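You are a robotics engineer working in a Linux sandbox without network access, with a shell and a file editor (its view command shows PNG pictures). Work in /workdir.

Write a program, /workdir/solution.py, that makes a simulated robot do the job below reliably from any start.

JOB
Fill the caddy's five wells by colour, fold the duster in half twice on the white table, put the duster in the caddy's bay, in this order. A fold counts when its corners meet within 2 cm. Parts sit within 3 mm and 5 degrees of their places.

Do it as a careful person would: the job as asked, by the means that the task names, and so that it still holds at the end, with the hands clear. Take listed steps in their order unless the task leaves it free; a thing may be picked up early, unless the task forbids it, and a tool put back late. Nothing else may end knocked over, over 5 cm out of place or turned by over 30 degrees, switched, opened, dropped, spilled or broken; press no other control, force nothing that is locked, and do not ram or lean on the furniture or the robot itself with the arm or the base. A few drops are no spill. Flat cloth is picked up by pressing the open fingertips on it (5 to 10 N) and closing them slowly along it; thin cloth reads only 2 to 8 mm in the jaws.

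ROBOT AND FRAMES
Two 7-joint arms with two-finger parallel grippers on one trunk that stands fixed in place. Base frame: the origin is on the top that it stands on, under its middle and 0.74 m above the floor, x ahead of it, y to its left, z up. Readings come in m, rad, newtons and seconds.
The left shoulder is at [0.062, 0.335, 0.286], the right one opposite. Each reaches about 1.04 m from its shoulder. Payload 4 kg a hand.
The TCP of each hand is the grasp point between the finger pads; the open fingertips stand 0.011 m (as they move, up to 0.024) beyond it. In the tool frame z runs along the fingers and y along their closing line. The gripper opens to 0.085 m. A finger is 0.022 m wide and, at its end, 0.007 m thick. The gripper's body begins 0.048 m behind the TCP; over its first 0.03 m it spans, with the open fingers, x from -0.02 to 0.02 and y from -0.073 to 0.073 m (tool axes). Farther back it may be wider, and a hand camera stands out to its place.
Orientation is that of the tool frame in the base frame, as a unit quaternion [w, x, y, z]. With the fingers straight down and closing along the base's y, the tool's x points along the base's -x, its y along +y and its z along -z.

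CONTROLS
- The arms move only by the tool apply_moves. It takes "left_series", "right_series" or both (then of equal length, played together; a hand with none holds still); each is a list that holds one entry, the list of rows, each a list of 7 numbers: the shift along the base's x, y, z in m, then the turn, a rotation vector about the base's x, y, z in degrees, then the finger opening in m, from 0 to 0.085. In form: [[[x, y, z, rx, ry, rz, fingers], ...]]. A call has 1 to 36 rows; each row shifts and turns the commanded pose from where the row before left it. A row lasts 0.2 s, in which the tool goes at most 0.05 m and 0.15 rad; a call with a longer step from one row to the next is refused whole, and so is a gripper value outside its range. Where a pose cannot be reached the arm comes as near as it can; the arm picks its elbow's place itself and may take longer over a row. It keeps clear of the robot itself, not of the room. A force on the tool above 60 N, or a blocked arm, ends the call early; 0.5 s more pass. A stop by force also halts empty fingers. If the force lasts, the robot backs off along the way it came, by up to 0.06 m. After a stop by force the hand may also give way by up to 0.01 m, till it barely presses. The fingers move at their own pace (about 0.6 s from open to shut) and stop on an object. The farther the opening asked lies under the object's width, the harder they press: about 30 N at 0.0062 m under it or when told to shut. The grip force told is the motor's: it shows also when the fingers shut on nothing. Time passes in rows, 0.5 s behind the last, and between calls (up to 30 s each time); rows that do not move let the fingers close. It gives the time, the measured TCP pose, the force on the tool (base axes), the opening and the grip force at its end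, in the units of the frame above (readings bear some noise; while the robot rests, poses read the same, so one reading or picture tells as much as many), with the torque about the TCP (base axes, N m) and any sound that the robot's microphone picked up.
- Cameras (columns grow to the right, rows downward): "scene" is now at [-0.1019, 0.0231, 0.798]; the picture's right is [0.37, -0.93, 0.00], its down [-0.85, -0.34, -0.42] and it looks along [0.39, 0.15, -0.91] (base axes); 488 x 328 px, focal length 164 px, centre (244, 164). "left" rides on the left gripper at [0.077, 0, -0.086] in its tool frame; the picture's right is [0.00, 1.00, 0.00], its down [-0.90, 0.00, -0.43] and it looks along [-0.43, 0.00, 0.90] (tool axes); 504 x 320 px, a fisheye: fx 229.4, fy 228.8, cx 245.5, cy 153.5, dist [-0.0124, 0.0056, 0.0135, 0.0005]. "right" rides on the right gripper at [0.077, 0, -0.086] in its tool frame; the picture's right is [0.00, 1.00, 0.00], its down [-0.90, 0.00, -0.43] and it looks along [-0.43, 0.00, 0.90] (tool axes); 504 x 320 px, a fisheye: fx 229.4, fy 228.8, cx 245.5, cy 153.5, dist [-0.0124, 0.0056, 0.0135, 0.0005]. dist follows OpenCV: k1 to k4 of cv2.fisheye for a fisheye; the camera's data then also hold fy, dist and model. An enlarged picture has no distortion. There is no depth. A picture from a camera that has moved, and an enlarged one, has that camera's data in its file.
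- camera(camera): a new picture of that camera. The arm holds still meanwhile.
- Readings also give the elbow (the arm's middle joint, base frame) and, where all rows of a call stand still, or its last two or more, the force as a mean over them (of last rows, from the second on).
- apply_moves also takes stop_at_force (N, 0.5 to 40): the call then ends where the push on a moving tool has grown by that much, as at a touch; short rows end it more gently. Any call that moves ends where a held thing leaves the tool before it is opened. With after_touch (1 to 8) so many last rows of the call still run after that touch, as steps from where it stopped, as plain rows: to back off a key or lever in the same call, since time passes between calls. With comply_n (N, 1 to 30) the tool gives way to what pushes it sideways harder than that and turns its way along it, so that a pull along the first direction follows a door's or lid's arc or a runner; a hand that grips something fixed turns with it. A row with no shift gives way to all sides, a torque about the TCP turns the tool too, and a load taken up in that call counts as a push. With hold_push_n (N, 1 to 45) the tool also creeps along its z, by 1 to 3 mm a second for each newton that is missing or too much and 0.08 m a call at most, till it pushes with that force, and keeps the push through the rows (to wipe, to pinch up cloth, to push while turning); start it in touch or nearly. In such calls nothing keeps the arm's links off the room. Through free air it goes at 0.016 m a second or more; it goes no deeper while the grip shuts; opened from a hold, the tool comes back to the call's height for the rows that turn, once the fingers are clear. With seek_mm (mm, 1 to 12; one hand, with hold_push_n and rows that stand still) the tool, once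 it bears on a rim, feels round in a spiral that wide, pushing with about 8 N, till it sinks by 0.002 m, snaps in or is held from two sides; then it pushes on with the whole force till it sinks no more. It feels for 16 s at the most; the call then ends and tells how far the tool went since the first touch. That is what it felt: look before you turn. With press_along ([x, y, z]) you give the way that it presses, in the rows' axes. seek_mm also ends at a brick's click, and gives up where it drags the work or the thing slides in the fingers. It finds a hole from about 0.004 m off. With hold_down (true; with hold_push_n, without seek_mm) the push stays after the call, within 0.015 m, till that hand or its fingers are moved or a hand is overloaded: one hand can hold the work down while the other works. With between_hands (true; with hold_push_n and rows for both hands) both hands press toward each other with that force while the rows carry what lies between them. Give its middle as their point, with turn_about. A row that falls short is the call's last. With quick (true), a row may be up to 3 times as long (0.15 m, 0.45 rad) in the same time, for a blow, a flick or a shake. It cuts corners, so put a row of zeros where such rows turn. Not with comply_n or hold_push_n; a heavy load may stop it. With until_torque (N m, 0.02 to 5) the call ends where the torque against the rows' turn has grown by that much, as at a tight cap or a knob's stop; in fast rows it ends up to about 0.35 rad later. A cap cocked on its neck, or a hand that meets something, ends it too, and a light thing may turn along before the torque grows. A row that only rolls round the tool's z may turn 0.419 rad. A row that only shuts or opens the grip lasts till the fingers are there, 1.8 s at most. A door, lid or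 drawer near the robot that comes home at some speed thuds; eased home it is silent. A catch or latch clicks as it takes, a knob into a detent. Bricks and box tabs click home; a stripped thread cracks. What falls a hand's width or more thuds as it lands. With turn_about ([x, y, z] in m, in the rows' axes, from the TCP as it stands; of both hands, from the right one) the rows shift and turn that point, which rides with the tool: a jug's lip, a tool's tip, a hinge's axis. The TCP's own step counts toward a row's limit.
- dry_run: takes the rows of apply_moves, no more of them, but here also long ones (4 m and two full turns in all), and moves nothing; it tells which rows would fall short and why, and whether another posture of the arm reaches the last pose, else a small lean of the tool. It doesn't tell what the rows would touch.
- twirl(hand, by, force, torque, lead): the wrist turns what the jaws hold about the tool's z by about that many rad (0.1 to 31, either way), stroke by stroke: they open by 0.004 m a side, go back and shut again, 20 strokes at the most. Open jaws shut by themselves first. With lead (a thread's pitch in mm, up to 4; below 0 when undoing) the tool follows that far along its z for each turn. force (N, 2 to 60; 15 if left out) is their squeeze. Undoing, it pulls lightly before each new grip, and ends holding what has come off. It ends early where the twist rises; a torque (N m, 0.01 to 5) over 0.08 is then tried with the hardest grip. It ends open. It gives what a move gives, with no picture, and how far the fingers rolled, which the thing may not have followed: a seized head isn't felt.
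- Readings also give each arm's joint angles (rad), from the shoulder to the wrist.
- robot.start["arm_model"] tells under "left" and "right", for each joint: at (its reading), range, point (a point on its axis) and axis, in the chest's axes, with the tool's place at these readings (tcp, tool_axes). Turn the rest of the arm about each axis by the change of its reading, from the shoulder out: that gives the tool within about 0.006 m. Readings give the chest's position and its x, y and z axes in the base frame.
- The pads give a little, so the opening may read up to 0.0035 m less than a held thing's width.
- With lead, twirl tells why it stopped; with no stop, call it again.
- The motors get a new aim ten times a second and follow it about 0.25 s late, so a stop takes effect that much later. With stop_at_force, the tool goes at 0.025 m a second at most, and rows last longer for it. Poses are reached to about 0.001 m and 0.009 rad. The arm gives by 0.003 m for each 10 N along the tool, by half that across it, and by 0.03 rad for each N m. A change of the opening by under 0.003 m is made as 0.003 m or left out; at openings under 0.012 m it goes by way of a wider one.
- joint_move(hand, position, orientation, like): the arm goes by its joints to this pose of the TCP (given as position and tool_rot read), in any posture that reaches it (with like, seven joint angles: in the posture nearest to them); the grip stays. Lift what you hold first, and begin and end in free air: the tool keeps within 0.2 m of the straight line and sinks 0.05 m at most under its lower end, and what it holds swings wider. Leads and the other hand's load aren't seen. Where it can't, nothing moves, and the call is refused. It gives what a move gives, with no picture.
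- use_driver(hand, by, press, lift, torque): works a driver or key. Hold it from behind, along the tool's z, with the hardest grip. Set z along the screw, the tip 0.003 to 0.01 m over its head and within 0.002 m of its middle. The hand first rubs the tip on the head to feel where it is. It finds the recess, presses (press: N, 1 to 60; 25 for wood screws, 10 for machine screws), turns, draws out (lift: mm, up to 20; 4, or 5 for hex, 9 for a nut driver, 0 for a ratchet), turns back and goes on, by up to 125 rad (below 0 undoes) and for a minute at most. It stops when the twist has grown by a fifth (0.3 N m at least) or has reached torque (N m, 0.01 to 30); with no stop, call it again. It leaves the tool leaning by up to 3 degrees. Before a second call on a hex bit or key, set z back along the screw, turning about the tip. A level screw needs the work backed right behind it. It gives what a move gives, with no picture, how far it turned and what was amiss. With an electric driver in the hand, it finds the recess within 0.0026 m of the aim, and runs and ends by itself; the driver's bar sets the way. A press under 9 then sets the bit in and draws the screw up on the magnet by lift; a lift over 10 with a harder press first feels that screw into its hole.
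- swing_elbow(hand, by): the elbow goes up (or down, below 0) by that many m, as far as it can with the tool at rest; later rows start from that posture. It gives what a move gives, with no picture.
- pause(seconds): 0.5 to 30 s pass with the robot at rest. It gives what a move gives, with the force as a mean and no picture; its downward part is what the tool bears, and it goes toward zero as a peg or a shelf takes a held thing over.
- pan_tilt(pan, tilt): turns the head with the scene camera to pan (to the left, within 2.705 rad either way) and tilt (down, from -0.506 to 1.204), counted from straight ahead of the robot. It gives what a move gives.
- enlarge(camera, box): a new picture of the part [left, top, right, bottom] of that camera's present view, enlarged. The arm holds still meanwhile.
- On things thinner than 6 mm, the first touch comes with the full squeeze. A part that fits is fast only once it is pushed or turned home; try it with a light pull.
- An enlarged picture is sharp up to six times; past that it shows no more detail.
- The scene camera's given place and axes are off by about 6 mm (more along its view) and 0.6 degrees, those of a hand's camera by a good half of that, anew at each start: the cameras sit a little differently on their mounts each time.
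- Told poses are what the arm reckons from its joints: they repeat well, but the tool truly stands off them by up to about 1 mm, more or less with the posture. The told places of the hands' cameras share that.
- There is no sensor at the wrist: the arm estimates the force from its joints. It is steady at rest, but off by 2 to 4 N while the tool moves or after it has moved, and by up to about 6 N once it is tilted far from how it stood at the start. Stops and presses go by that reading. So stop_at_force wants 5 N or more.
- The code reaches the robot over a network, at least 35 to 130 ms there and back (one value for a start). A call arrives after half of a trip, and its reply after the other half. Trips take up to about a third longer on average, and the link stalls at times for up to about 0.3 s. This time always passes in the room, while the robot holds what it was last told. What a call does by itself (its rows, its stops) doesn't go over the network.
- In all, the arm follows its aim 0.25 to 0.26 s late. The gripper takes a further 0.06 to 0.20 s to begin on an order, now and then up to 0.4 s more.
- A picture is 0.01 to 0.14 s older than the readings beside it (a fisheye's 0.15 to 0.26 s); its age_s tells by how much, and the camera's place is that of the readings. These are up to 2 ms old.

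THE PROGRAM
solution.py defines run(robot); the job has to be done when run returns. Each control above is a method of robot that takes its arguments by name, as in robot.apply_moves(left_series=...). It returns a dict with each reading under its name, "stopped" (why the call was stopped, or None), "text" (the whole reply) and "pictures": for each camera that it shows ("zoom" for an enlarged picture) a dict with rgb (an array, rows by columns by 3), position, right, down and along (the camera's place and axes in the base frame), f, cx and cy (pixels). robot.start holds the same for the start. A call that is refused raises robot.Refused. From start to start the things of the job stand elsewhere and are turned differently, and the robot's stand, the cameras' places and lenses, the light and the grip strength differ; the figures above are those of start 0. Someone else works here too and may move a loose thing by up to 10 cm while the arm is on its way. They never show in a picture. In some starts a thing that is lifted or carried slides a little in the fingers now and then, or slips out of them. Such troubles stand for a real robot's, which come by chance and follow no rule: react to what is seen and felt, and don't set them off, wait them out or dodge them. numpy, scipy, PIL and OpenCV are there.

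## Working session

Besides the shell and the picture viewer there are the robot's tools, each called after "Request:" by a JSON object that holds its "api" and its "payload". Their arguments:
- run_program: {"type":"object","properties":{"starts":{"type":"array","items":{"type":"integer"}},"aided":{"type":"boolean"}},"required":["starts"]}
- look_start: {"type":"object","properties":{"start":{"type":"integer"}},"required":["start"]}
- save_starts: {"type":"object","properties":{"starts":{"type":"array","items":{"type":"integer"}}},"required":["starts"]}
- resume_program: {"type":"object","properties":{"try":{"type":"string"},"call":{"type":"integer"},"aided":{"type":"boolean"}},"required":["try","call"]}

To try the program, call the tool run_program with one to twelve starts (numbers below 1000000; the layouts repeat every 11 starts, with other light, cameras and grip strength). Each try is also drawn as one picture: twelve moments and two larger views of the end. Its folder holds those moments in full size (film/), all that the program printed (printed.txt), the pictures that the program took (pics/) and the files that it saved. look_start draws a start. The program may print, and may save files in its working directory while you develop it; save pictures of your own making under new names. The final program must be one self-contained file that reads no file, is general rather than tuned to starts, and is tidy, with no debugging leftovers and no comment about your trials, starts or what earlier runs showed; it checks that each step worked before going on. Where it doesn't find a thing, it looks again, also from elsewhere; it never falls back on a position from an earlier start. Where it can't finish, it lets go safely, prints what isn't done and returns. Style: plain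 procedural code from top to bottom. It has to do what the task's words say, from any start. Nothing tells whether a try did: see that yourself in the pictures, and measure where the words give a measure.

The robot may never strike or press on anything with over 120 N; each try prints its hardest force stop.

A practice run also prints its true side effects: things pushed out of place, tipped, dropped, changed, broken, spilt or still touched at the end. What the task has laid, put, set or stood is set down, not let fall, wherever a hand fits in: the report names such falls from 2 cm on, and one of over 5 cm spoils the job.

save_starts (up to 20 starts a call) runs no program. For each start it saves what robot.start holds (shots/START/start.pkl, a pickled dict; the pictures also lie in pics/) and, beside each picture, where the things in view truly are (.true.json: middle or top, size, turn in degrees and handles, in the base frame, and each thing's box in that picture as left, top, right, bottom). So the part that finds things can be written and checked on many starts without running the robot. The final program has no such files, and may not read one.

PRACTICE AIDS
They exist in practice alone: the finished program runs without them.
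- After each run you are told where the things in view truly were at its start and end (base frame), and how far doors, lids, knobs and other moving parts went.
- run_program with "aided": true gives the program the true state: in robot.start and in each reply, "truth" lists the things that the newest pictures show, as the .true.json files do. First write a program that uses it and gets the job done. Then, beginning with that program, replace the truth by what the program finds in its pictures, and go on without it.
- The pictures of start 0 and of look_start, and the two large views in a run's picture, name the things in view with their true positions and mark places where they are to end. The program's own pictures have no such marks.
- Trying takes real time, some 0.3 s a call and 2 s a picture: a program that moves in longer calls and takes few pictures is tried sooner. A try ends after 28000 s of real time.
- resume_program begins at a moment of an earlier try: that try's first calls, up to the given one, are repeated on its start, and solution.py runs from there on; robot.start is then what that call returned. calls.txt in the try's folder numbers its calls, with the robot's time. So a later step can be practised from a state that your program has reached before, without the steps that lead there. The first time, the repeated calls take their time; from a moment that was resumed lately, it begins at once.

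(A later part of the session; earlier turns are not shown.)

```bash
cd /workdir; cat src/h_cloth.py
```

```text
# ---------------------------------------------------------------- pinching and laying cloth

# Ways of laying hanging cloth. stops: how far before their end the hands pass, and how high. The cloth
# ends from behind to ahead of the hands and half to either side. With inland, it first hangs over the
# table's edge and the hands end that far from it. With swing, it is then drawn round by that angle.
KITE = dict(stops=((-0.37, 0.44), (-0.35, 0.4), (0, 0.05)), behind=0.38, ahead=0.03, half=0.07, overhang=-0.06, ease=45)
SHEET = dict(stops=((-0.317, 0.337), (-0.312, 0.307), (-0.265, 0.27), (-0.16, 0.165), (-0.06, 0.072), (0, 0.046)),
             behind=0.272, ahead=0.038, half=0.155, overhang=0.1, ease=30)
FLAPPING = dict(SHEET, stops=((-0.325, 0.385), (-0.322, 0.335), (-0.26, 0.28)) + SHEET["stops"][3:], behind=0.294, ahead=0.04, ease=40)
OVER_EDGE = dict(SHEET, stops=((-0.355, 0.36), (-0.355, 0.19), (-0.275, 0.17), (-0.17, 0.1), (-0.09, 0.065), (0, 0.046)),
                 ease=50, inland=0.297)
STRIP = dict(stops=((-0.2, 0.2), (-0.19, 0.175), (-0.13, 0.145), (-0.07, 0.1), (-0.03, 0.05), (0, 0.032)),
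             behind=0.15, ahead=0.01, half=0.155, overhang=0.05, ease=15)
STRIP_OVER_EDGE = dict(STRIP, stops=((-0.22, 0.2), (-0.22, 0.1), (-0.16, 0.075), (-0.08, 0.05), (0, 0.032)), inland=0.185, ease=50)
STRIP_SWUNG = dict(STRIP_OVER_EDGE, swing=90)
EASINGS = np.array(sorted(itertools.product(range(-50, 51, 10), repeat=2), key=lambda tilt: np.hypot(*tilt)))
RIDGE = 0.0014  # the least that the jaws read on a ridge of cloth
PINCH = 0.042  # the opening from which one layer is pinched
INSET = 0.012  # how far inside a corner's tip the outer finger is set
TIPS = 0.0225  # how far the half-shut fingertips stand beyond the TCP


def fingertips(pose):
    return pose[..., :2] + TIPS * axes_of(pose)[..., :2, 2]


def eased(hand, pose, most, count):
    """So many of the poses that the arm can take by tilting about the fingertips, the least tilted first.

    On the table the jaws stay level.
    """
    tilts = EASINGS[(np.hypot(*EASINGS.T) <= most) & ((EASINGS[:, 1] == 0) | (pose[2] > 0.045))]
    poses = np.tile(pose, (len(tilts), 1))
    poses[:, 4:6] += tilts
    poses[:, :2] += fingertips(pose) - fingertips(poses)
    poses = poses[posture(hand, poses)[2] > 0.04][:count]
    return poses[(gap_to_robot(hand, poses) > 0.012) & (gap_to_table(poses) > 0.01)] if len(poses) else poses


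def passable(paths, things):
    """Whether the hands can follow the paths, clear of things and of each other."""
    return (all(fits(hand, poses, things, 0.0, 0.005) for hand, poses in paths.items())
            and (len(paths) < 2 or gap_between(paths).min() > 0.005))


def pinch_poses(hand, spot, closing, opening, slack=0, leans=(0,)):
    """The poses in which the hand can pinch at spot, closing along that heading or slack beside it."""
    poses, things = [], obstacles(duster=False)
    for turn, off, lean in itertools.product((90, -90), sorted({-slack, 0, slack}), leans):
        pose = make_pose(spot, 0.025, closing + turn + off, lean, opening=opening)
        for pose in eased(hand, wound(hand, changed(pose, spot - fingertips(pose))), 0 if lean else 20, 5)[:1]:
            if fits(hand, np.array([pose, changed(pose, z=0.1)]), things, 0.0):
                poses.append(pose)
    return poses


def pinch_choices(*pinches, slack=0, leans=(0,)):
    """All ways in which the hands can make the pinches (spot, closing, opening), one each."""
    choices = []
    for hands in itertools.permutations(HANDS, len(pinches)):
        poses = [pinch_poses(hand, *pinch, slack, leans) for hand, pinch in zip(hands, pinches)]
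        choices += [dict(zip(hands, choice)) for choice in itertools.product(*poses)]
    return [grips for grips in choices if len(grips) < 2 or gap_between(grips).min() > 0.015]


def jaw_line(pose, closing):
    """The way along which the jaws close, taken in the sense of the heading closing."""
    way = toward(pose[3] + 90)
    return way * np.sign(way @ toward(closing))


def carried(grips, place, turn, ease):
    """The grips moved as one, their middle to place, and turned; None if they can't get there.

    The hands tilt by up to ease where they need that to reach or to keep clear of each other.
    """
    middle = np.mean([pose[:3] for pose in grips.values()], axis=0)
    poses, strain = {}, {}
    for hand, pose in grips.items():
        new = changed(pose, (0, 0, 0, turn), opening=0.0)
        new[:3] = place + at(turned((pose[:3] - middle)[:2], turn), pose[2] - middle[2])
        poses[hand] = eased(hand, new, ease, 12 * len(grips))
        strain[hand] = np.sum((poses[hand] - new)[:, 4:6] ** 2, axis=1)
        if not len(poses[hand]):
            return None
    least = {hand: poses[hand][0] for hand in grips}
    if len(grips) < 2 or gap_between(least).min() > 0.012:
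        return least
    cost = np.where(gaps_crosswise(poses) > 0.012, strain["left"][:, None] + strain["right"], np.inf)
    best = np.unravel_index(np.argmin(cost), cost.shape)
    return {hand: poses[hand][best[HANDS.index(hand)]] for hand in grips} if np.isfinite(cost[best]) else None


def spanned(grips, span):
    """The grips of both hands, moved apart until their fingertips are span from each other."""
    apart = fingertips(grips["left"]) - fingertips(grips["right"])
    shift = (unit(apart) * span - apart) / 2
    return {"left": changed(grips["left"], shift), "right": changed(grips["right"], -shift)}


def in_cloths_way():
    """What the cloth has to keep clear of on the table, as rows (x, y, radius)."""
    things = obstacles(duster=False)
    return np.vstack([robot_feet(), things[:, :3] + np.outer(things[:, 3] > 0.1, [0, 0, 0.03])])


def places_to_lay(lay, way):
    """Where the hands may end so that the cloth lies on the open table, and what each place costs."""
    things = in_cloths_way()[:, None]
    middles = np.array(list(itertools.product(np.arange(0.15, 0.5, 0.012), np.arange(-0.24, 0.25, 0.03))))
    ends = middles + way * (lay["behind"] - lay["ahead"]) / 2
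    if "inland" in lay:
        brink, inland = S["edges"][0]
        ends = brink + lay["inland"] * way + np.outer(np.arange(-0.12, 0.121, 0.015), left_of(way))
        middles = ends - way * (lay["behind"] - lay["ahead"]) / 2
    along, across = (things[..., :2] - ends) @ way, np.abs((things[..., :2] - ends) @ left_of(way))
    good = np.full(len(ends), "inland" not in lay or way @ toward(inland) > 0.99)
    for behind, gap, overhang in ((lay["behind"], 0.02, -0.016), (-lay["stops"][0][0], 0.0, lay["overhang"])):
        beyond = np.maximum(np.maximum(-behind - along, along - lay["ahead"]), 0)
        good &= (np.hypot(beyond, np.maximum(across - lay["half"], 0)) - things[..., 2]).min(0) > gap
        good &= ends[:, 0] + max(way[0] * lay["ahead"], -way[0] * behind) + lay["half"] * abs(way[1]) < S["edge"] + overhang
    return ends[good], np.linalg.norm(middles[good] - [min(S["edge"] - 0.175, 0.4), 0], axis=1)


def course_of(lay, end, way):
    """The places by which the hands' middle passes, each with how far the cloth is swung about the hand farthest ahead."""
    side = np.sign(left_of(way)[0])
    pivot = end + 0.14 * side * left_of(way)
    return ([(at(end + back * way, z), 0) for back, z in lay["stops"]]
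            + [(at(pivot + turned(end - pivot, swing), lay["stops"][-1][1]), swing) for swing in side * np.arange(15, lay.get("swing", 0) + 1, 15)])


def plan_lay(choices, leads, lay, liked):
    """Picks grips among the choices and the stops by which they lay the cloth on the table, or None.

    leads are the headings, as the cloth is held now, that may go first; liked(grips) are the best to lay along.
    """
    options = []
    for direction in range(-180, 180, 15):
        ends, costs = places_to_lay(lay, toward(direction))
        for grips, lead in itertools.product(choices, leads):
            turn = wrap(direction - lead)
            winding = max(abs(pose[3] - bearing(hand, pose)) + 2 * abs(pose[4]) for hand, pose in grips.items())
            cost = 0.0004 * abs(turn) + 0.0002 * winding + 0.002 * np.abs(wrap(direction - np.array(liked(grips)))).min()
            options += [(cost + extra, grips, turn, toward(direction), end) for end, extra in zip(ends, costs)]
    things, top, failures = obstacles(duster=False), lay["stops"][0][1], collections.Counter()
    for cost, grips, turn, way, end in sorted(options, key=lambda option: option[0]):
        if failures[id(grips), turn] > 15 or sum(failures.values()) > 1200:
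            continue
        stops, course = [], course_of(lay, end, way)
        for place, swing in course[::-1]:
            stops.insert(0, carried(grips, place, turn + swing, lay["ease"]))
            if stops[0] is None:
                break
        else:
            middle = np.mean([pose[:3] for pose in grips.values()], axis=0)
            heights = [top] if np.linalg.norm(middle[:2] - bay_frame()[0]) < 0.15 else [min(top, 0.3), top / 2]
            lifts = (carried(grips, at(middle, max(middle[2], z)), 0, lay["ease"]) for z in heights)
            stops.insert(0, next((lift for lift in lifts if lift), None))
            if stops[0] is not None and passable(together(grips, stops, 0.05), things):
                trace("plan", cost, turn, way.round(2), end, {hand: pose[3:6] for hand, pose in grips.items()})
                return {"grips": grips, "stops": stops, "way": turned(way, course[-1][1]), "turn": turn + course[-1][1], "cost": cost}
        failures[id(grips), turn] += 1
    trace("no plan", len(choices), len(options))
    return None


def holding(*hands):
    return all(S["aim"][hand][6] == 0 and width(hand) > 0.0006 for hand in hands)


def touch(grips, seen, sweeps=None):
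    """Sets the fingertips on the cloth in the poses, if it still lies as seen; tells whether they stand there.

    With sweeps, the hands come down aslant, from that far before their places.
    """
    park(*(hand for hand in HANDS if hand not in grips))
    before = {hand: changed(pose, -sweeps[hand]) for hand, pose in grips.items()} if sweeps else grips
    if not travel_together({hand: changed(pose, z=0.085) for hand, pose in before.items()}, 0.1, obstacles(duster=False)):
        return False
    if seen and not unmoved(seen):
        return False
    if sweeps:
        move_together({hand: changed(pose, z=0.05) for hand, pose in before.items()},
                      {hand: changed(pose, 0.2 * sweeps[hand], z=0.033) for hand, pose in before.items()},
                      {hand: changed(pose, z=0.029) for hand, pose in grips.items()}, step=0.008)
    come_down(grips)
    return True


def come_down(grips):
    move_together({hand: changed(pose, z=min(0.045, S["aim"][hand][2])) for hand, pose in grips.items()})
    for hand in grips:
        move(hand, changed(S["aim"][hand], z=0.005), step=0.004, stop_at_force=5)


def shut_on_cloth(grips, push, drifts=None):
    """Shuts the pressed fingers slowly along the cloth while the hands drift."""
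    starts, opening = dict(S["aim"]), max(pose[6] for pose in grips.values())
    shares = [1, *np.arange(opening, 0.009, -0.0063) / opening, 0]
    for _ in range(2):
        play({hand: np.array([changed(starts[hand], drifts[hand] * (1 - share) if drifts else (), S["aim"][hand][2], pose[6] * share)
                              for share in shares]) for hand, pose in grips.items()}, hold_push_n=push, press_along=[0, 0, -1])
        if not S["now"]["stopped"]:
            break
        shares = np.linspace(min(1, max(width(hand) for hand in grips) / opening), 0, 4)
    rest()
    trace("pinched", [(hand, round(float(measured(hand)[2]), 4), width(hand)) for hand in grips], push)


def pinch(grips, seen, push, drifts=None, sweeps=None):
    """Pinches the cloth in the poses, if it still lies as seen; tells whether the jaws hold it. Empty jaws try harder."""
    if not touch(grips, seen, sweeps):
        return False
    empty = grips
    for tries in range(3):
        if tries:
            move_together({hand: changed(S["aim"][hand], z=0.036, opening=0.012) for hand in empty},
                          {hand: changed(pose, z=0.05) for hand, pose in empty.items()})
            come_down(empty)
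        shut_on_cloth(empty, push + 4 * tries, drifts)
        empty = {hand: pose for hand, pose in grips.items() if width(hand) < RIDGE}
        if not empty:
            break
    return holding(*grips)


def spread_fingers(shifts, opening, push):
    """Opens the pressed fingers on the cloth while the hands shift, and lifts them off."""
    shares = np.append([0] * 5, np.linspace(0, 1, 17))
    play({hand: np.array([changed(S["aim"][hand], share * shift, opening=max(S["aim"][hand][6], share * opening)) for share in shares])
          for hand, shift in shifts.items()}, hold_push_n=push, press_along=[0, 0, -1])
    move_together({hand: changed(S["aim"][hand], z=0.08) for hand in shifts})


def unpinch(outs, opening, back=0.0):
    """Sets pinches down, backing off by that much, and spreads them flat: the finger on the side of out draws away."""
    move_together({hand: changed(S["aim"][hand], -back * out, z=0.032) for hand, out in outs.items()}, step=0.005)
    spread_fingers({hand: (opening / 2 + back) * out for hand, out in outs.items()}, opening, 9)


def effort(grips):
    return sum(np.abs(pose - S["aim"][hand])[:6] @ [300, 300, 0, 1, 3, 3] for hand, pose in grips.items())


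def stroke(seen, corners, inset, turn, shift):
    """Opens pressed fingers at corners, turned off their diagonals, while the hands go outward by shift to inset from the tips.

    Tells whether the hands could get at the corners.
    """
    spots = [(corner["tip"] + inset * corner["inward"], heading(corner["inward"]) + turn, 0.08) for corner in corners]
    choices = pinch_choices(*spots, slack=20) or pinch_choices(*spots, slack=20, leans=(-20, 20))
    if not choices:
        return False
    ends = min(choices, key=effort)
    shifts = {hand: -shift * corner["inward"] for hand, corner in zip(ends, corners)}
    trace("iron", [corner["tip"] for corner in corners], inset)
    if not touch({hand: changed(pose, -shifts[hand], opening=0.004) for hand, pose in ends.items()}, seen):
        return False
    spread_fingers(shifts, 0.08, 10)
    return True


def iron(seen, corners):
    """Smooths out what pinches have left in corners, along each diagonal and then across it; tells whether the hands could get at them."""
    along = stroke(seen, corners, 0.03, 0, 0.036)
    if along:
        stroke(None, corners, 0.036, 90, 0.0)
    return along


def uncurl(seen, corners):
    """Takes the curl out of corners: each is pinched along its diagonal and spread flat again.

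    Tells whether the hands could get at the corners.
    """
    inset, opening = 0.009, 0.032
    spots = [(corner["tip"] + (inset + opening / 2) * corner["inward"], heading(corner["inward"]), opening) for corner in corners]
    choices = pinch_choices(*spots) or pinch_choices(*spots, slack=20)
    if not choices:
        return False
    grips = min(choices, key=effort)
    inward = {hand: jaw_line(pose, spot[1]) for (hand, pose), spot in zip(grips.items(), spots)}
    trace("uncurl", inset, [corner["tip"] for corner in corners])
    if not touch(grips, seen, {hand: -0.025 * way for hand, way in inward.items()}):
        return False
    shut_on_cloth(grips, 7, {hand: opening / 2 * way for hand, way in inward.items()})
    spread_fingers({hand: -(opening / 2 + 0.0065) * way for hand, way in inward.items()}, opening + 0.013, 7)
    return True


def stretch(seen, corners, by):
    """Draws the cloth between two corners taut: the hands press on them and move apart. Tells whether they could get at them."""
    spots = [(corner["tip"] + 0.035 * corner["inward"], heading(corner["inward"]) + 90, 0.02) for corner in corners]
    choices = pinch_choices(*spots, slack=20) or pinch_choices(*spots, slack=60)
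    if not choices:
        return False
    grips, way = min(choices, key=effort), unit(corners[0]["tip"] - corners[1]["tip"])
    trace("stretch", by, [corner["tip"] for corner in corners])
    if touch(grips, seen):
        spread_fingers({hand: sign * by / 2 * way for hand, sign in zip(grips, (1, -1))}, 0.02, 6)
    return True


def treat(seen, corners, treatment):
    """Treats two of the corners at once, or else one; tells whether the hands could get at any."""
    return any(treatment(seen, list(some)) for count in (2, 1) for some in itertools.combinations(corners, count))


def slide(seen, corners, goals, suits):
    """Slides the folded duster under pressed fingers to the nearest of the goals (place, turn, extra cost) at which its corners suit.

    Gives where its corners then ought to be, or None if there is no way.
    """
    middle, things = corners.mean(0), in_cloths_way()

    def clear(tips):
        return all((to_segment(things[:, :2], a, b) - things[:, 2]).min() > 0 for a, b in zip(tips, np.roll(tips, 1, axis=0)))

    for place, turn, _ in sorted(goals, key=lambda goal: np.linalg.norm(goal[0] - middle) + 0.001 * abs(goal[1]) + goal[2]):
        if not (all(clear(moved(corners, place, turn, share)) for share in (1, 0.8, 0.6)) and suits(moved(corners, place, turn))):
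            continue
        for hand in sorted(HANDS, key=lambda hand: abs(np.linalg.norm(S["shoulder"][hand][:2] - (place + middle) / 2) - 0.42)):
            yaw = heading((place + middle) / 2 - S["shoulder"][hand][:2])
            start, end = make_pose(middle, 0.02, yaw - turn / 2, opening=0.07), make_pose(place, 0.02, yaw + turn / 2, opening=0.07)
            if passable({hand: line(start, end)}, obstacles(duster=False)):
                trace("slide", hand, middle, place, turn)
                if not touch({hand: start}, seen):
                    return corners
                start = S["aim"][hand]
                play({hand: np.vstack([start, line(start, changed(end, z=start[2]), 0.012, 5.5)])}, hold_push_n=5, press_along=[0, 0, -1])
                move(hand, changed(S["aim"][hand], z=0.09))
                return moved(corners, place, S["aim"][hand][3] - start[3])
    return None


def follow(plan):
    """Lifts the cloth and lays it by the plan; tells whether it is still held at the end."""
    for stops, step in ((plan["stops"][:2], 0.025), (plan["stops"][2:], 0.018)):
        for _ in range(2):
            arrived = move_together(*stops, step=step)
            hindered = S["now"]["stopped"] and "left the tool" not in S["now"]["stopped"]
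            rest()
            trace("laid", arrived, [width(hand) for hand in plan["grips"]], [(S["aim"][hand] - stops[-1][hand]).round(3) for hand in plan["grips"]] if not arrived else "")
            glance("laid")
            if hindered or not holding(*plan["grips"]):
                return False
            if arrived:
                break
            stops = stops[-1:]
    S["laid by"] = [pose[:2] for pose in plan["stops"][-1].values()]
    return all(np.abs(S["aim"][hand] - pose)[:3].max() < 0.03 for hand, pose in plan["stops"][-1].items())


def let_go(*hands, opening=0.022):
    """Opens the jaws, draws the fingers off the cloth and lifts the hands."""
    play({hand: np.array([changed(S["aim"][hand], opening=max(opening, S["aim"][hand][6]))] * 3) for hand in hands})
    off = {hand: changed(S["aim"][hand], -0.045 * axes_of(S["aim"][hand])[:, 2]) for hand in hands}
    move_together(off, {hand: changed(pose, (0, 0, 0.03)) for hand, pose in off.items()})


def kite_headings(grips):
    return [90 if "left" in grips else -90]


def put_down():
    """Gets the duster out of the hands, laid on the table, and the arms out of the way."""
    rest()
    held = sorted((hand for hand in HANDS if holding(hand)), key=lambda hand: S["aim"][hand][0])
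    for hand in HANDS:
        now = S["aim"][hand]
        if hand not in held[:1] and now[2] < 0.35:
            let_go(hand)
        elif hand not in held[:1]:
            grip(hand, 0.03)
    if held:
        hand = held[0]
        if S["aim"][hand][2] > 0.07:
            park(other(hand))
            plan = plan_lay([{hand: S["aim"][hand]}], range(0, 360, 45), KITE, kite_headings)
            if plan is None or not follow(plan):
                move(hand, changed(S["aim"][hand], z=0.06), stop_at_force=10)
        let_go(hand)
    park(*HANDS)
```

```bash
cd /workdir; cat src/i_fold.py; cat src/z_run.py
```

```text
# ---------------------------------------------------------------- spreading the duster
# A site is a place to pinch: its spot, the heading from the outer finger to the inner one, which stays
# where it is, the turn that lines the pinch up afterwards, and whether it takes a corner.


def end_site(seen, run, sign, angle):
    """The site nearest to a stretch of hem's first (sign 1) or last end (-1) that closes at angle to the hem, or None."""
    points, ways, free = run["points"][::sign], sign * run["ways"][::sign], run["free"][::sign]
    tips = [corner["tip"] for corner in seen["corners"] if corner["clear"] > 0.8 and np.linalg.norm(corner["tip"] - points[0]) < 0.035
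            and corner["inward"] @ toward(heading(ways[0]) + 45 * sign) > 0.9]
    extra = int(np.linalg.norm(points[0] - tips[0]) / PACE) if tips else 0
    if tips:
        points = np.vstack([np.linspace(tips[0], points[0], extra, endpoint=False), points])
        ways, free = np.pad(ways, ((extra, 0), (0, 0)), "edge"), np.pad(free, (extra, 0), "edge")
    along, inward = PINCH * toward(angle)
    count = int(along / PACE)
    first, inside = (4, 0.009) if tips and angle == 45 else (8 if tips else 5, 0.015)
    for k in range(first, len(points) - count - 4):
        if free[k - 4:k + count + 5].min() > 0.025 + inward:
            way, closing = ways[k + count // 2], heading(ways[k + count // 2]) + sign * angle
            return {"spot": points[k] + (inside if k < 6 else 0.015) * sign * left_of(way) + PINCH / 2 * toward(closing), "closing": closing, "way": way,
                    "corner": bool(tips) and k < 12, "start": (k - extra) * PACE, "used": along, "angle": angle}
    return None


def hem_holds(seen, runs):
    """Pairs of sites on one stretch of hem, with the span of cloth between them, the most promising first."""
    holds = []
    for run in runs:
        ends = ([end_site(seen, run, sign, angle) for angle in (0, 20, 45)] for sign in (1, -1))
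        options = []
        for a, b in itertools.product(*([site for site in sites if site] for sites in ends)):
            length, chord = len(run["points"]) * PACE - a["start"] - b["start"], b["spot"] - a["spot"]
            span = min(length - a["used"] - b["used"] - 0.006, np.linalg.norm(chord) + 0.01)
            merit = length + sum(0.08 * site["corner"] - 0.0003 * abs(site["angle"] - 45 * site["corner"]) for site in (a, b))
            if span > (0.115 if a["corner"] or b["corner"] else 0.15):
                sites = [dict(site, twist=wrap(heading(sign * chord) - heading(site["way"]))) for site, sign in ((a, 1), (b, -1))]
                options.append((merit, sites, span))
        holds += sorted(options, key=lambda hold: -hold[0])[:3]
    return [hold[1:] for hold in sorted(holds, key=lambda hold: -hold[0])]


def corner_holds(seen):
    """Pairs of sites at two neighbouring corners, with the span of cloth between them; first those from which whole sides hang."""
    cloth, holds = seen["places"][seen["patch"]], []
    for pair in itertools.permutations(clear_corners(seen), 2):
        chord = pair[1]["tip"] - pair[0]["tip"]
        twists = [wrap(heading(chord) + angle - heading(corner["inward"])) for corner, angle in zip(pair, (45, 135))]
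        if 0.26 < np.linalg.norm(chord) < 0.325 and np.abs(twists).max() < 25:
            sites = [{"spot": corner["tip"] + (INSET + PINCH / 2) * corner["inward"], "closing": heading(corner["inward"]),
                      "corner": True, "twist": twist, "angle": "C"} for corner, twist in zip(pair, twists)]
            sides = [cloth[np.abs((cloth - corner["tip"]) @ unit(chord)) < 0.03] - corner["tip"] for corner in pair]
            merit = min((side @ left_of(unit(chord))).max() for side in sides)
            holds.append((merit - 0.05 * all(near_any(corner, S["laid by"]) for corner in pair), sites, SIDE - 0.081))
    return [hold[1:] for hold in sorted(holds, key=lambda hold: -hold[0])]


def rim_holds(seen, corners):
    """Pairs of sites at one of the corners and far from it on the duster's rim, with the span of cloth between them."""
    inner, shade = (ndimage.distance_transform_edt(seen["patch"]) * FINE > 0.012) * 1.0, ndimage.gaussian_filter(seen["shade"], 1)
    holds = []
    for (rank, corner), length in itertools.product(enumerate(corners), (0.24, 0.21)):
        first, offs = corner["tip"] + (INSET + 0.002 if "clear" in corner else 0.022) * corner["inward"], np.arange(-60, 61, 2)
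        rays = first + np.arange(0.03, length, 0.002)[:, None, None] * toward(heading(corner["inward"]) + offs).T
        shades = read_map(seen, shade, rays)
        offs = offs[(read_map(seen, inner, rays).min(0) > 0.5) & (np.abs(shades[2:] - shades[:-2]).max(0) < 0.16)]
        for off, order in ((offs[0], 1), (offs[-1], -1)) if len(offs) else ():
            closing = heading(corner["inward"]) + off
            sites = [{"spot": first + PINCH / 2 * toward(closing), "closing": closing, "corner": True, "twist": 0},
                     {"spot": first + (length - PINCH / 2) * toward(closing), "closing": closing + 180, "corner": False, "twist": 0}]
            holds.append((length - 0.002 * off * order - 0.1 * rank, sites[::order], length - 2 * PINCH - 0.006))
    return [hold[1:] for hold in sorted(holds, key=lambda hold: -hold[0])]


def clear_corners(seen):
    """The corners that show well enough to be pinched, the best first."""
    return sorted((corner for corner in seen["corners"] if corner["clear"] > 0.85 and corner["depth"] > 0.04),
                  key=lambda corner: -corner["clear"] - 0.15 * corner["bare"] - 4 * min(corner["depth"], 0.06))


def ends_of(seen):
    """The two ends of the duster as it lies, where its corners tend to be, the more pointed one first."""
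    cloth, outline = seen["places"][seen["patch"]], outline_of(seen)[0][::4]
    apart = np.linalg.norm(outline[:, None] - outline, axis=2)
    tips = outline[list(np.unravel_index(np.argmax(apart), apart.shape))]
    near = [cloth[np.linalg.norm(cloth - tip, axis=1) < 0.07] for tip in tips]
    return [{"tip": tips[k], "inward": unit(near[k].mean(0) - tips[k]), "depth": 0.056, "bare": 1.0}
            for k in np.argsort([len(points) for points in near])]


def near_any(corner, spots):
    return any(np.linalg.norm(corner["tip"] - spot) < 0.08 for spot in spots)


def single_sites(seen, runs):
    """Sites by which one hand can draw the duster out: corners and ends, then hem, then the cloth round its middle."""
    corners = sorted(clear_corners(seen) + ends_of(seen), key=lambda corner: corner["bare"] < 0.6 or near_any(corner, S["laid by"]))
    sites = [{"spot": corner["tip"] + (INSET + PINCH / 2 if "clear" in corner else 0.04) * corner["inward"], "closing": heading(corner["inward"]),
              "corner": True, "end": "clear" not in corner} for corner in corners]
    ends = [end_site(seen, run, sign, 0) for run in sorted(runs, key=lambda run: -len(run["points"])) for sign in (1, -1)]
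    sites += sorted((site for site in ends if site), key=lambda site: not site["corner"])
    cloth = seen["places"][ndimage.binary_erosion(seen["patch"], iterations=12)]
    middle = cloth.mean(0)
    long, short = np.linalg.svd(cloth[::20] - middle, full_matrices=False)[2]
    for way in (long, -long, short, -short):
        spot = cloth[np.argmin(np.linalg.norm(cloth - middle - 0.7 * ((cloth - middle) @ way).max() * way, axis=1))]
        sites += [{"spot": spot, "closing": heading(-way) + turn, "corner": False} for turn in (90, 0)]
    return [dict(site, twist=0) for site in sites]


def tried(sites):
    """Whether these sites have been tried in vain since the duster was last laid."""
    return any(len(earlier) == len(sites) and all(np.linalg.norm(a["spot"] - b["spot"]) < 0.01 and abs(wrap(a["closing"] - b["closing"])) < 20
                                                  for a, b in zip(earlier, sites)) for earlier in S["tried"])


def lay_by(seen, lay, sites, span=None):
    """Pinches the duster at one or two sites, lets it hang and draws it out on the table; tells if there was a way to try."""
    def as_held(grips):
        held = {hand: changed(pose, (*PINCH / 2 * jaw_line(pose, site["closing"]), 0, site["twist"]), opening=0.0)
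                for (hand, pose), site in zip(grips.items(), sites)}
        return spanned(held, span) if span else held

    leads, liked = [heading(sites[0]["spot"] - seen["places"][seen["patch"]].mean(0))], kite_headings
    if span:
        leads, liked = [heading(sites[1]["spot"] - sites[0]["spot"]) - 90], lambda grips: S["edges"][0][1] + np.array([0, 90])
    for slack, leans in ((0, (0,)), (20, (0,)), (0, (-20, 0, 20)))[:4 - len(sites)]:
        choices = pinch_choices(*((site["spot"], site["closing"], PINCH) for site in sites), slack=slack, leans=leans)
        choices = [(grips, as_held(grips)) for grips in choices]
        choices = [(grips, held) for grips, held in choices if not span or gap_between(held).min() > 0.012]
        plan = plan_lay([held for _, held in choices], leads, lay, liked) if choices else None
        if plan:
            break
    else:
        return False
    grips = next(grips for grips, held in choices if held is plan["grips"])
    inward = {hand: jaw_line(pose, site["closing"]) for (hand, pose), site in zip(grips.items(), sites)}
    trace("sites", [(site["spot"].round(3).tolist(), round(site["closing"]), site.get("angle", "e" if site.get("end") else "r" if span else None), site["corner"], round(site["twist"])) for site in sites], span, slack, leans, "OVER" if lay is OVER_EDGE else "")
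    S["tried"].append(sites)
    sweeps = {hand: -0.02 * site["corner"] * inward[hand] for hand, site in zip(grips, sites)}
    if pinch(grips, seen, 10, {hand: PINCH / 2 * way for hand, way in inward.items()}, sweeps=sweeps):
        S["shares"] = S["shares"] + [share_open(seen)] if span else []
        if follow(plan):
            S["tried"].clear()
    at_corner = [hand for hand, site in zip(grips, sites) if site["corner"] and holding(hand) and S["aim"][hand][2] < 0.06]
    others = [hand for hand in grips if hand not in at_corner and S["aim"][hand][2] < 0.06]
    if others:
        move_together({hand: changed(S["aim"][hand], z=min(S["aim"][hand][2], 0.038)) for hand in others})
        let_go(*others, opening=0.03)
    if at_corner:
        unpinch({hand: -turned(inward[hand], S["aim"][hand][3] - grips[hand][3]) for hand in at_corner}, 0.07, 0.012)
    return True


def spread(seen):
    """Makes one move toward a flat duster: by two places on its rim while that opens it further, else by one."""
    runs, shares, ends = hem_runs(seen), S["shares"] + [share_open(seen)], ends_of(seen)
    patience = 5 if shares[-1] > 0.85 else 3
    holds = []
    if len(shares) <= patience or max(shares[-patience:]) > max(shares[:-patience]) + 0.03:
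        corners = [corner for corner in clear_corners(seen) if corner["bare"] > 0.6]
        if np.linalg.norm(ends[0]["tip"] - ends[1]["tip"]) > 0.35:
            corners += [end for end in ends if not near_any(end, [corner["tip"] for corner in corners])]
        corners.sort(key=lambda corner: not near_any(corner, S["laid by"]))
        pairs = corner_holds(seen)
        holds = [(OVER_EDGE, *hold) for hold in pairs]
        for sites, span in pairs + hem_holds(seen, runs)[:9] + (rim_holds(seen, corners)[:8] if shares[-1] > 0.3 else []):
            holds += [(lay, sites, span) for lay in (OVER_EDGE, SHEET if all(site["corner"] for site in sites) else FLAPPING)]
    holds += [(KITE, [site]) for site in single_sites(seen, runs)]
    if not any(lay_by(seen, *hold) for hold in holds if not tried(hold[1])):
        if not S["tried"]:
            raise Stuck("the duster can't be pinched where it lies")
        S["tried"].clear()


# ---------------------------------------------------------------- folding the duster

def plan_first_fold(seen, corners):
    """The plan to lift a flat duster by the middles of two facing edges and lay it doubled, or None.

    The pinches sit a little in the half that ends on top, which has the shorter way round the fold.
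    """
    for lay in (STRIP_SWUNG, STRIP_OVER_EDGE, STRIP)[0 if S["wall"] else 1:]:
        plans = []
        for a, b in creases_of(seen, np.array([corner["tip"] for corner in corners])):
            leads, span = heading(b["spot"] - a["spot"]) + np.array([90, -90]), np.linalg.norm(b["spot"] - a["spot"]) - 0.03
            choices = pinch_choices(*((edge["spot"] + 0.016 * edge["inward"], leads[0], 0.04) for edge in (a, b)))
            plan = plan_lay(choices, leads, lay, lambda grips: [0, 180])
            if plan:
                shift = -0.003 * turned(plan["way"], -plan["turn"])
                plans.append(dict(plan, stops=[spanned(stop, span) for stop in plan["stops"]],
                                  grips={hand: changed(pose, shift) for hand, pose in plan["grips"].items()}))
        if plans:
            return min(plans, key=lambda plan: plan["cost"])
    return None


# The table's edge gives room for a finger under the cloth, so that a hand can take all its layers by their faces.
END_BITE, CORNER_BITE = 0.016, 0.024  # how far in from an edge and from a corner's tip the fingertips are set
DRAWN_IN = 0.01  # about how much more cloth the jaws draw in as they shut

# The fingertips' way from one end of the doubled duster to the other: share, height, how far the hand is tipped back, opening.
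OVER_THE_FOLD = ((0.0, 0.02, 55, 0), (0.055, 0.042, 45, 0), (0.17, 0.072, 25, 0), (0.34, 0.112, 10, 0), (0.5, 0.135, 0, 0),
                 (0.64, 0.108, -15, 0), (0.77, 0.073, -30, 0), (0.88, 0.046, -45, 0), (1.0, 0.02, -55, 0), (1.0, 0.02, -55, 0.016))


def edgewise(spot, z, yaw, lean, out, tilt, opening):
    """The pose of that yaw and lean, tipped so that its wrist leads along out, whose lower fingertip stands at spot and z."""
    pose, tip = make_pose(spot, z, yaw, lean, opening=opening), tipping(out, tilt)
    pose = oriented(pose, tip @ axes_of(pose))
    pose[:3] -= tip @ at(np.sign(tilt) * out * opening / 2, 0) + (0.024 - 0.013 * (opening / OPEN) ** 2) * axes_of(pose)[:, 2]
    return pose


def at_brink(spot, out):
    """Where, on the line through spot along out, a fingertip that points back along it just clears the table's edge."""
    brink, inland = min(S["edges"], key=lambda edge: out @ toward(edge[1]))
    room = 0.006 + 0.011 * abs(out @ toward(inland + 90)) - (brink - spot) @ toward(inland)
    return spot + out * room / max(-out @ toward(inland), 0.1)


def clear_at_brink(hand, poses):
    """Whether the hand can take the poses, clear of things and, but for its fingers, of the table."""
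    centres, radii = balls_at(poses)
    gaps = np.hypot(np.maximum(beyond_edges(centres), 0), np.maximum(centres[..., 2], 0)) - radii
    return gaps[:, 6:].min() > 0.004 and fits(hand, poses, obstacles(duster=False), 0.05)


def face_grips(edge, out, bite, least_tilt):
    """The ways to take by its faces, about bite deep, cloth whose edge stands out over the table's toward out."""
< truncated lines 231-321 >
... None
    stops = over_the_fold(grip, dragged(corners, out))
    if not (move(hand, *stops[5:-1], step=0.012) and holding(hand)):
        return None
    glance("over")
    move(hand, *stops[-1:] * 3, drawn_back(stops[-1]), step=0.012)
    return out, int((corners[0] - corners[3]) @ left_of(out) > 0)


def neat(seen, way, folds):
    """The corners of the duster, its back facing way, if it lies neatly folded that many times; else None."""
    corners = folded_corners(seen, way)
    if corners is None:
        return None
    sides = sides_of(corners)
    trace("neat", folds, sides, share_open(seen))
    over = sides - np.array([SIDE / folds, SIDE / 2] * 2)
    return corners if -0.025 < over.min() and over.max() < 0.02 else None


def corners_meet(seen, corners, tip):
    """Whether the free corners of the pack, at tip, lie close enough together, if need be after a stroke that presses them down."""
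    corner = {"tip": tip, "inward": unit(corners.mean(0) - tip)}
    gap = corner_gap(seen, corner)
    if 0.014 < gap < 0.035 and any(stroke(None, [corner], inset, 0, 0.036) for inset in (0.034, 0.04, 0.046, 0.054)):
        gap = corner_gap(seen, corner)
    return gap < 0.018


# ---------------------------------------------------------------- into the bay

# From here on the pack's corners begin with the closed one, so that the third is the free one.
# The fingertips' way up from the table's edge: how far out, how high, and how far the hand is tipped.
FROM_BRINK = ((0.0, 0.03, 55), (-0.015, 0.08, 45), (-0.05, 0.14, 25), (-0.11, 0.215, 0))
# Their way along a diagonal of the bay: how far the held corners are past its middle, how high, and how far the hand is tipped ahead.
ONTO_BAY = ((-0.075, 0.221, 0), (-0.074, 0.181, 10), (-0.023, 0.147, 20), (0.031, 0.095, 35), (0.068, 0.048, 45), (0.102, 0.027, 45))
BESIDE = 0.052  # how far beside the free corners the far hand holds the pack to pass it on


def holds_on_pack(corners):
    """Where the pack is held (place, way out, bite): at its free corners, or beside them where only the far hand reaches an edge."""
    tip, sides = corners[2], [unit(corners[2] - corners[k]) for k in (3, 1)]
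    if len(S["edges"]) > 1:
        return [(tip, unit(sum(sides)), CORNER_BITE)]
    return [(tip - BESIDE * along, out, END_BITE) for along, out in (sides, sides[::-1])]


def way_into_bay(pose, bite):
    """The way and the stops by which the near hand, from which the pack hangs in pose, lays it in the bay; None if there is none."""
    hand, (middle, (along, away)) = S["near"], bay_frame()
    options = []
    for way, turn, most in itertools.product((unit(away + along), unit(away - along), unit(along - away), unit(-along - away)), (90, -90), (45, 35)):
        yaw = wound(hand, edgewise(middle, 0.1, heading(way) + turn, pose[4], way, 0, 0))[3]
        stops = [edgewise(middle + (ahead - bite) * way, z, yaw, pose[4], way, min(tilt, most), 0.0) for ahead, z, tilt in ONTO_BAY]
        poses = through(stops[0], stops[1:] + [drawn_back(stops[-1])])
        if fits(hand, np.vstack([stops[0], poses]), obstacles(duster=False), 0.04, 0.005) and gap_to_table(poses).min() > 0.01:
            options.append((abs(yaw - pose[3]) + 300 * (way @ away < 0) - 10 * most, way, stops))
    return min(options, key=lambda option: option[0])[1:] if options else None


def passing_on(grip, tip):
    """The poses in which the far hand offers the pack, its free corners up, and the near hand takes them; None if there are none."""
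    far, near, out = grip["hand"], S["near"], grip["out"]
    bite, aside = (tip - grip["spot"]) @ out, (tip - grip["spot"]) @ left_of(out)
    beside, things = np.sign(aside) * left_of(out), obstacles(duster=False)
    facing = 90 if near == "left" else -90
    for lean, place, off in itertools.product((15, 30, 45), ((0.33, 0.0), (0.38, 0.0), (0.28, 0.0)), (0, 30, -30)):
        offer = wound(far, edgewise(place, 0.24, grip["yaw"] + facing + off - heading(beside),
                                    grip["lean"] - 45 * np.sign(toward(grip["yaw"]) @ beside), out, 0, 0))
        shift = np.array([abs(aside) - bite, abs(aside) + bite]) / np.sqrt(2)
        take = wound(near, edgewise(place + shift[0] * toward(facing + off), 0.24 + shift[1] - CORNER_BITE - DRAWN_IN, facing + off, lean, out, 0, 0))
        both = {far: np.array([offer, offer, drawn_back(offer)]), near: np.array([drawn_back(drawn_back(take)), take, take])}
        if (all(fits(hand, poses, things, 0.06) for hand, poses in both.items()) and gap_between(both).min() > 0.004
                and way_into_bay(take, CORNER_BITE + DRAWN_IN)):
            return offer, take
    return None


def plan_carry(corners, least_tilt=35):
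    """The grip at the table's edge by which the pack can be taken to the bay, with the stops that lift it; or None."""
    for hold in holds_on_pack(corners):
        for grip in face_grips(*hold, least_tilt):
            hand, out = grip["hand"], grip["out"]
            lift = [edgewise(grip["spot"] + off * out, z, grip["yaw"], grip["lean"], out, min(grip["tilt"], tilt), 0.0) for off, z, tilt in FROM_BRINK]
            if (hand == S["near"]) == (len(S["edges"]) > 1) and clear_at_brink(hand, through(grip["shut"][-1], lift)):
                if way_into_bay(lift[-1], hold[2] + DRAWN_IN) if hand == S["near"] else passing_on(grip, corners[2] + DRAWN_IN * out):
                    return dict(grip, lift=lift)
    return None


def slide_pack(seen, corners):
    return slide_to_brink(seen, corners, S["edges"][0], holds_on_pack(corners), lambda tips: plan_carry(tips, 45))


def carry_pack(hand, goal):
    """Takes the hanging pack to goal, well over the things on the table; tells whether it got there in the jaws."""
    things = obstacles(duster=False)
    things[:, 2] += 0.07 * (things[:, 3] < 0.5)
    arrived = holding(hand) and travel(hand, goal, load=0.215, least=0.24, step=0.025, things=things)
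    rest()
    return arrived and holding(hand)


def pass_on(grip, tip):
    """Passes the pack from the far hand to the near one; tells whether that holds it."""
    far, near, poses = grip["hand"], S["near"], passing_on(grip, tip)
    trace("pass", poses)
    if not (poses and carry_pack(far, poses[0])):
        return False
    take = changed(poses[1], opening=0.07)
    if not (travel(near, drawn_back(drawn_back(take)), least=0.3) and move(near, take, step=0.015) and holding(far)):
        return False
    peek("offered", "scene", near)
    move(near, *[changed(take, opening=opening) for opening in (0.05, 0.03, 0.015, 0)])
    rest(1.0)
    trace("passed", width(near))
    if not holding(near):
        move(near, take, drawn_back(drawn_back(take)), step=0.015)
        return False
    opened = changed(S["aim"][far], opening=0.03)
    move(far, opened, opened, opened, drawn_back(drawn_back(opened)), step=0.015)
    peek("passed", "scene")
    park(far)
    inside = take[:2] - S["shoulder"][near][:2]
    return carry_pack(near, changed(S["aim"][near], 0.25 * unit(inside) - inside))


def carry_to_bay(corners, grip):
    """Lifts the pack by its free corners and lays it in the bay; gives the way that they face, or None."""
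    hand, out = S["near"], grip["out"]
    trace("fold", 3, grip["tilt"], grip["lean"])
    tip = dragged(corners + DRAWN_IN * out, out)[2]
    bite = (tip - grip["spot"]) @ out if grip["hand"] == hand else CORNER_BITE + DRAWN_IN
    trace("bite", bite)
    if not (move(grip["hand"], *grip["lift"], step=0.015) and (grip["hand"] == hand or pass_on(grip, tip))):
        return None
    for _ in range(3):
        before, (way, stops) = bay_frame()[0], way_into_bay(S["aim"][hand], bite) or (None, None)
        if not (stops and carry_pack(hand, stops[0])):
            return None
        trace("over the bay", way, width(hand), stops[-1])
        if not follow_caddy(look(hand)) or np.linalg.norm(bay_frame()[0] - before) < 0.005:
            break
    if not (move(hand, *stops[1:], step=0.015) and holding(hand)):
        return None
    peek("laid", hand)
    opened = changed(stops[-1], opening=0.022)
    off = drawn_back(opened)
    move(hand, opened, opened, opened, off, changed(off, z=0.13), step=0.015)
    return way


def see_in_bay():
    """Maps the duster in the bay with the near hand's camera."""
    hand = S["near"]
    if not any(view(hand, at(bay_frame()[0], 0), away, 10, (0, 30, -30, 60, -60)) for away in (0.33, 0.42)):
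        raise Stuck("the duster can't be checked in the bay")
    follow_caddy(look(hand))
    middle = bay_frame()[0]
    return map_duster(look(hand, around(middle, 0.17)), around(middle, 0.14)[:, :2], 0.012)


def lies_in_bay(seen, way):
    """Whether the duster lies neatly folded within the bay's walls, its free corners toward way."""
    if not seen["patch"].any():
        return False
    (middle, axes), corners = bay_frame(), neat(seen, way, 2)
    inside = np.all(np.abs((seen["places"][seen["patch"]] - middle) @ axes.T) < BAY / 2 + 0.005, axis=1)
    trace("in bay", inside.mean(), (seen["places"][seen["patch"]].mean(0) - middle) @ axes.T)
    return corners is not None and inside.mean() > 0.98 and corners_meet(seen, corners, corners[np.argmax(corners @ way)])


# ---------------------------------------------------------------- the duster from the heap to the bay

MOST_LOOKS = 120  # one for each move with the duster


def next_look(folds):
    """Clears the hands away and maps the duster, which has been folded that many times."""
    S["looks"] += 1
    if S["looks"] > MOST_LOOKS:
        raise Stuck("it did not come to lie neatly")
    put_down()
    seen = see_duster(0.002 + 0.003 * folds)
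    trace("round", folds, share_open(seen), [] if folds else [corner["lies"] for corner in sheet_corners(seen)])
    return seen


def lay_flat():
    """Spreads the duster, smooths its corners and draws it square; gives how it was last seen and the plan for the first fold."""
    touch_ups = 0
    while True:
        seen = next_look(0)
        corners, mended = sheet_corners(seen), False
        if len(corners) == 4 and all(corner["lies"] != "hidden" for corner in corners):
            rough, (pair, lack) = [corner for corner in corners if corner["lies"] == "rough"], slackest(corners)
            trace("lack", lack, sides_of(np.array([corner["tip"] for corner in corners])))
            if rough:
                mended = touch_ups < 3 and treat(seen, rough, uncurl if touch_ups == 2 else iron)
            elif lack > 0.006 and touch_ups < 8:
                mended = stretch(seen, pair, lack + 0.003)
            plan = None if mended or rough or lack > 0.009 else plan_first_fold(seen, corners)
            if plan:
                return seen, plan
        if not mended:
            spread(seen)
        touch_ups = touch_ups + 1 if mended else 0


def take_at_brink(seen, corners, folds, plan_grip, slide_there):
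    """Slides the folded duster to the table's edge and takes it there; gives where its corners lay and the grip, or None."""
    for _ in range(8):
        grip = plan_grip(corners)
        if grip is None:
            corners = slide_there(seen, corners)
        elif take_by_faces(seen, grip):
            return corners, grip
        if corners is not None:
            seen = next_look(folds)
            corners = found_again(seen, corners)
        if corners is None:
            break
    return None


def fold_and_stow():
    """Takes the duster from wherever it lies through both folds into the bay; tells whether it lies well there."""
    seen, plan = lay_flat()
    trace("fold", 1)
    if not (pinch(plan["grips"], seen, 7) and follow(plan)):
        return False
    let_go(*HANDS)
    S["shares"] = []
    seen = next_look(1)
    strip = neat(seen, plan["way"], 1)
    if strip is None:
        return False

    taken = take_at_brink(seen, strip, 1, plan_second_fold, slide_strip)
    laid = second_fold(*taken) if taken else None
    if laid is None:
        return False
    (back, closed), seen = laid, next_look(2)
    pack = neat(seen, back, 2)
    if pack is None or not corners_meet(seen, pack, pack[closed - 2]):
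        return False

    seen = next_look(2)
    pack = found_again(seen, pack)
    if pack is None:
        return False
    taken = take_at_brink(seen, np.roll(pack, -closed, axis=0), 2, plan_carry, slide_pack)
    way = carry_to_bay(*taken) if taken else None
    if way is None:
        return False
    seen = see_in_bay()
    if lies_in_bay(seen, way):
        return True
    seen = see_in_bay()
    if seen["patch"].any():
        spread(seen)
    return False


def fold_duster():
    S.update({"heap": np.zeros((0, 4)), "tried": [], "shares": [], "laid by": [], "looks": 0})
    while not fold_and_stow():
        pass
    put_down()


# ---------------------------------------------------------------- the job

def begin(robot):
    start = robot.start
    S.clear()
    S.update(robot=robot, now=start, aim={}, shoulder={}, lens={}, white={}, wells={}, loose={}, filled=set(),
             mount={camera: np.zeros(6) for camera in HANDS + ("scene",)},
             tall=np.zeros((0, 4)), heap=np.zeros((0, 4)), wall=True, edge=0.58)
    S["ruled out"] = []
    for hand in HANDS:
        joints = np.array(start["arm_model"][hand]["point"]) + start["chest position"]
        S["shoulder"][hand] = at(joints[0], joints[1, 2])
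        S["aim"][hand] = make_pose((0, 0), 0, 0)
        resync(hand)
        S["lens"][hand] = prepare(start["pictures"][hand], hand)
        S["lens"][hand].update(tcp=np.array(start[hand + "_position"]), tool=measured_axes(hand))
    S["white"].clear()


def look_round():
    """Parks the arms and finds the table, the caddy and the parts."""
    for hand in HANDS:
        draw_in(hand)
        if abs(S["now"][hand + "_joint angles"][2]) > 0.5:
            unwind(hand)
        park(hand)
    S["now"] = S["robot"].pan_tilt(pan=0.0, tilt=1.2)
    S["lens"]["scene"] = look("scene")
    table = look("scene", [[x, y, 0] for x in (-0.2, 0.8) for y in (-0.75, 0.75)])
    survey_table(table)
    locate_caddy()
    trace("wells", S["wells"])
    calibrate_on_wells()
    trace("wells", S["wells"], S["mount"][S["near"]])
    survey(PARTS)
    find_open_edges(table, calibrate_on_parts())


def let_go_safely():
    """Sets down what the hands still hold and draws them in."""
    rest()
    for hand in HANDS:
        if holding(hand):
            move(hand, changed(S["aim"][hand], z=0.025), step=0.005, stop_at_force=8)
            let_go(hand, opening=width(hand) + 0.014)
        draw_in(hand)


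def run(robot):
    begin(robot)
    try:
        look_round()
        fill_wells()
        park(S["near"])
        dump("wells")
        fold_duster()
    except (Stuck, robot.Refused) as trouble:
        steps = [f"the {part['colour']} well is not filled" for part in PARTS if part["colour"] not in S["filled"]]
        print(f"Not done: {', '.join(steps + ['the duster is not folded in the bay'])}. Why: {trouble}")
        let_go_safely()
```

```bash
cd /workdir; sed -n 225,325p src/i_fold.py
```

```text
    gaps = np.hypot(np.maximum(beyond_edges(centres), 0), np.maximum(centres[..., 2], 0)) - radii
    return gaps[:, 6:].min() > 0.004 and fits(hand, poses, obstacles(duster=False), 0.05)


def face_grips(edge, out, bite, least_tilt):
    """The ways to take by its faces, about bite deep, cloth whose edge stands out over the table's toward out."""
    spot = at_brink(edge, out)
    if beyond_edges(spot + 0.01 * out) - beyond_edges(spot) < 0.007 or not -0.004 < (edge - spot) @ out - bite < 0.009:
        return
    for tilt, lean, hand, turn in itertools.product(range(55, least_tilt - 1, -10), (0, -15, 15), (S["near"], other(S["near"])), (90, -90)):
        yaw = wound(hand, edgewise(spot, 0, heading(out) + turn, lean, out, 0, 0))[3]
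        dip = min(0.036 - OPEN * np.sin(np.radians(tilt)), -0.022)
        reach = [edgewise(spot + off * out, z, yaw, lean, out, tilt, OPEN)
                 for off, z in ((bite + 0.012, 0.05), (bite + 0.012, dip), (0.014, dip), (0, dip + 0.008), (0, 0.002))]
        if posture(hand, np.array(reach))[2].min() > 0.05 and clear_at_brink(hand, through(reach[0], reach[1:])):
            shut = np.array([edgewise(spot, 0.002, yaw, lean, out, tilt, opening) for opening in (*np.linspace(0.07, 0.014, 7), 0)])
            if clear_at_brink(hand, shut):
                yield {"hand": hand, "spot": spot, "out": out, "yaw": yaw, "lean": lean, "tilt": tilt, "reach": reach, "shut": shut}


def take_by_faces(seen, grip):
    """Makes the grip at the table's edge, if the duster still lies as seen; tells whether the jaws hold it."""
    hand = grip["hand"]
    park(other(hand))
    if not (travel(hand, grip["reach"][0]) and unmoved(seen)):
        return False
    if move(hand, *grip["reach"][1:], step=0.025):
        peek("under", hand)
        play({hand: grip["shut"]})
        rest(1.0)
        trace("taken", width(hand))
        peek("taken", hand)
        if holding(hand):
            return True
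    move(hand, changed(S["aim"][hand], opening=OPEN), *grip["reach"][1::-1], step=0.025)
    return False


def slide_to_brink(seen, corners, table_edge, edges, suits):
    """Slides the duster until one of its edges (place, way out, bite) stands over the table's and its corners suit.

    Gives where its corners then ought to be, or None if there is no way.
    """
    (brink, inland), goals = table_edge, []
    for (edge, out, bite), aside, slant in itertools.product(edges, np.arange(-0.2, 0.21, 0.01), (0, -12, 12, -25, 25)):
        turn = wrap(inland + slant + 180 - heading(out))
        spot = at_brink(brink + aside * left_of(toward(inland)), turned(out, turn))
        goals.append((spot + turned(corners.mean(0) - edge + bite * out, turn), turn, 0.004 * abs(slant)))
    return slide(seen, corners, goals, suits)


def ends_of_strip(corners):
    """The two ends of the doubled duster, each as the place to hold it, the way out and the bite."""
    ends = 0.58 * corners[[2, 3]] + 0.42 * corners[[1, 0]]
    return [(ends[k], unit(ends[k] - ends[1 - k]), END_BITE) for k in (0, 1)]


def over_the_fold(grip, corners):
    """The stops by which the grip lays its end of the doubled duster, which lies at corners, on the other one."""
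    near, far = corners[[2, 3]][::1 - 2 * grip["end"]]
    out = unit(near - far)
    start, goal = (corner + grip["inside"] * left_of(out) + bite * out for corner, bite in ((near, -END_BITE), (far, END_BITE)))
    turn = wrap(heading(corners[1] - corners[2]) + heading(corners[0] - corners[3]) - heading(out) - heading(grip["out"]) - 180)
    scale = np.linalg.norm(goal - start) / 0.266
    return [edgewise(start + share * (goal - start), z * scale, grip["yaw"] + share * turn, grip["lean"], turned(grip["out"], share * turn),
                     np.clip(tilt, -grip["ahead"], grip["tilt"]), opening) for share, z, tilt, opening in OVER_THE_FOLD]


def drawn_back(pose):
    return changed(pose, -0.04 * axes_of(pose)[:, 2])


def plan_second_fold(corners, least_tilt=45):
    """The grip at the table's edge by which one end of the doubled duster can be laid on the other, or None."""
    for k, end in enumerate(ends_of_strip(corners)):
        for ahead, grip in itertools.product(range(55, least_tilt - 11, -10), face_grips(*end, least_tilt)):
            grip = dict(grip, end=k, ahead=ahead, inside=(grip["spot"] - corners[2 + k]) @ left_of(end[1]))
            stops = over_the_fold(grip, corners)
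            if clear_at_brink(grip["hand"], through(grip["shut"][-1], stops + [drawn_back(stops[-1])])):
                return grip
    return None


def slide_strip(seen, corners):
    return slide_to_brink(seen, corners, S["edges"][-1], ends_of_strip(corners), lambda tips: plan_second_fold(tips, 55))


def second_fold(corners, grip):
    """Lays one end of the doubled duster on the other, watching how far the lower half is dragged along.

    Gives the way that its back then faces and which of the back's corners is the closed one, or None.
    """
    hand, out = grip["hand"], grip["out"]
    trace("fold", 2)
    trace("second", hand, grip["spot"], out, grip["tilt"], grip["lean"], grip["ahead"])
    if not (move(hand, *over_the_fold(grip, corners)[:5], step=0.015) and holding(hand)):
        return None
    stops = over_the_fold(grip, dragged(corners, out))
    if not (move(hand, *stops[5:-1], step=0.012) and holding(hand)):
        return None
    glance("over")
```

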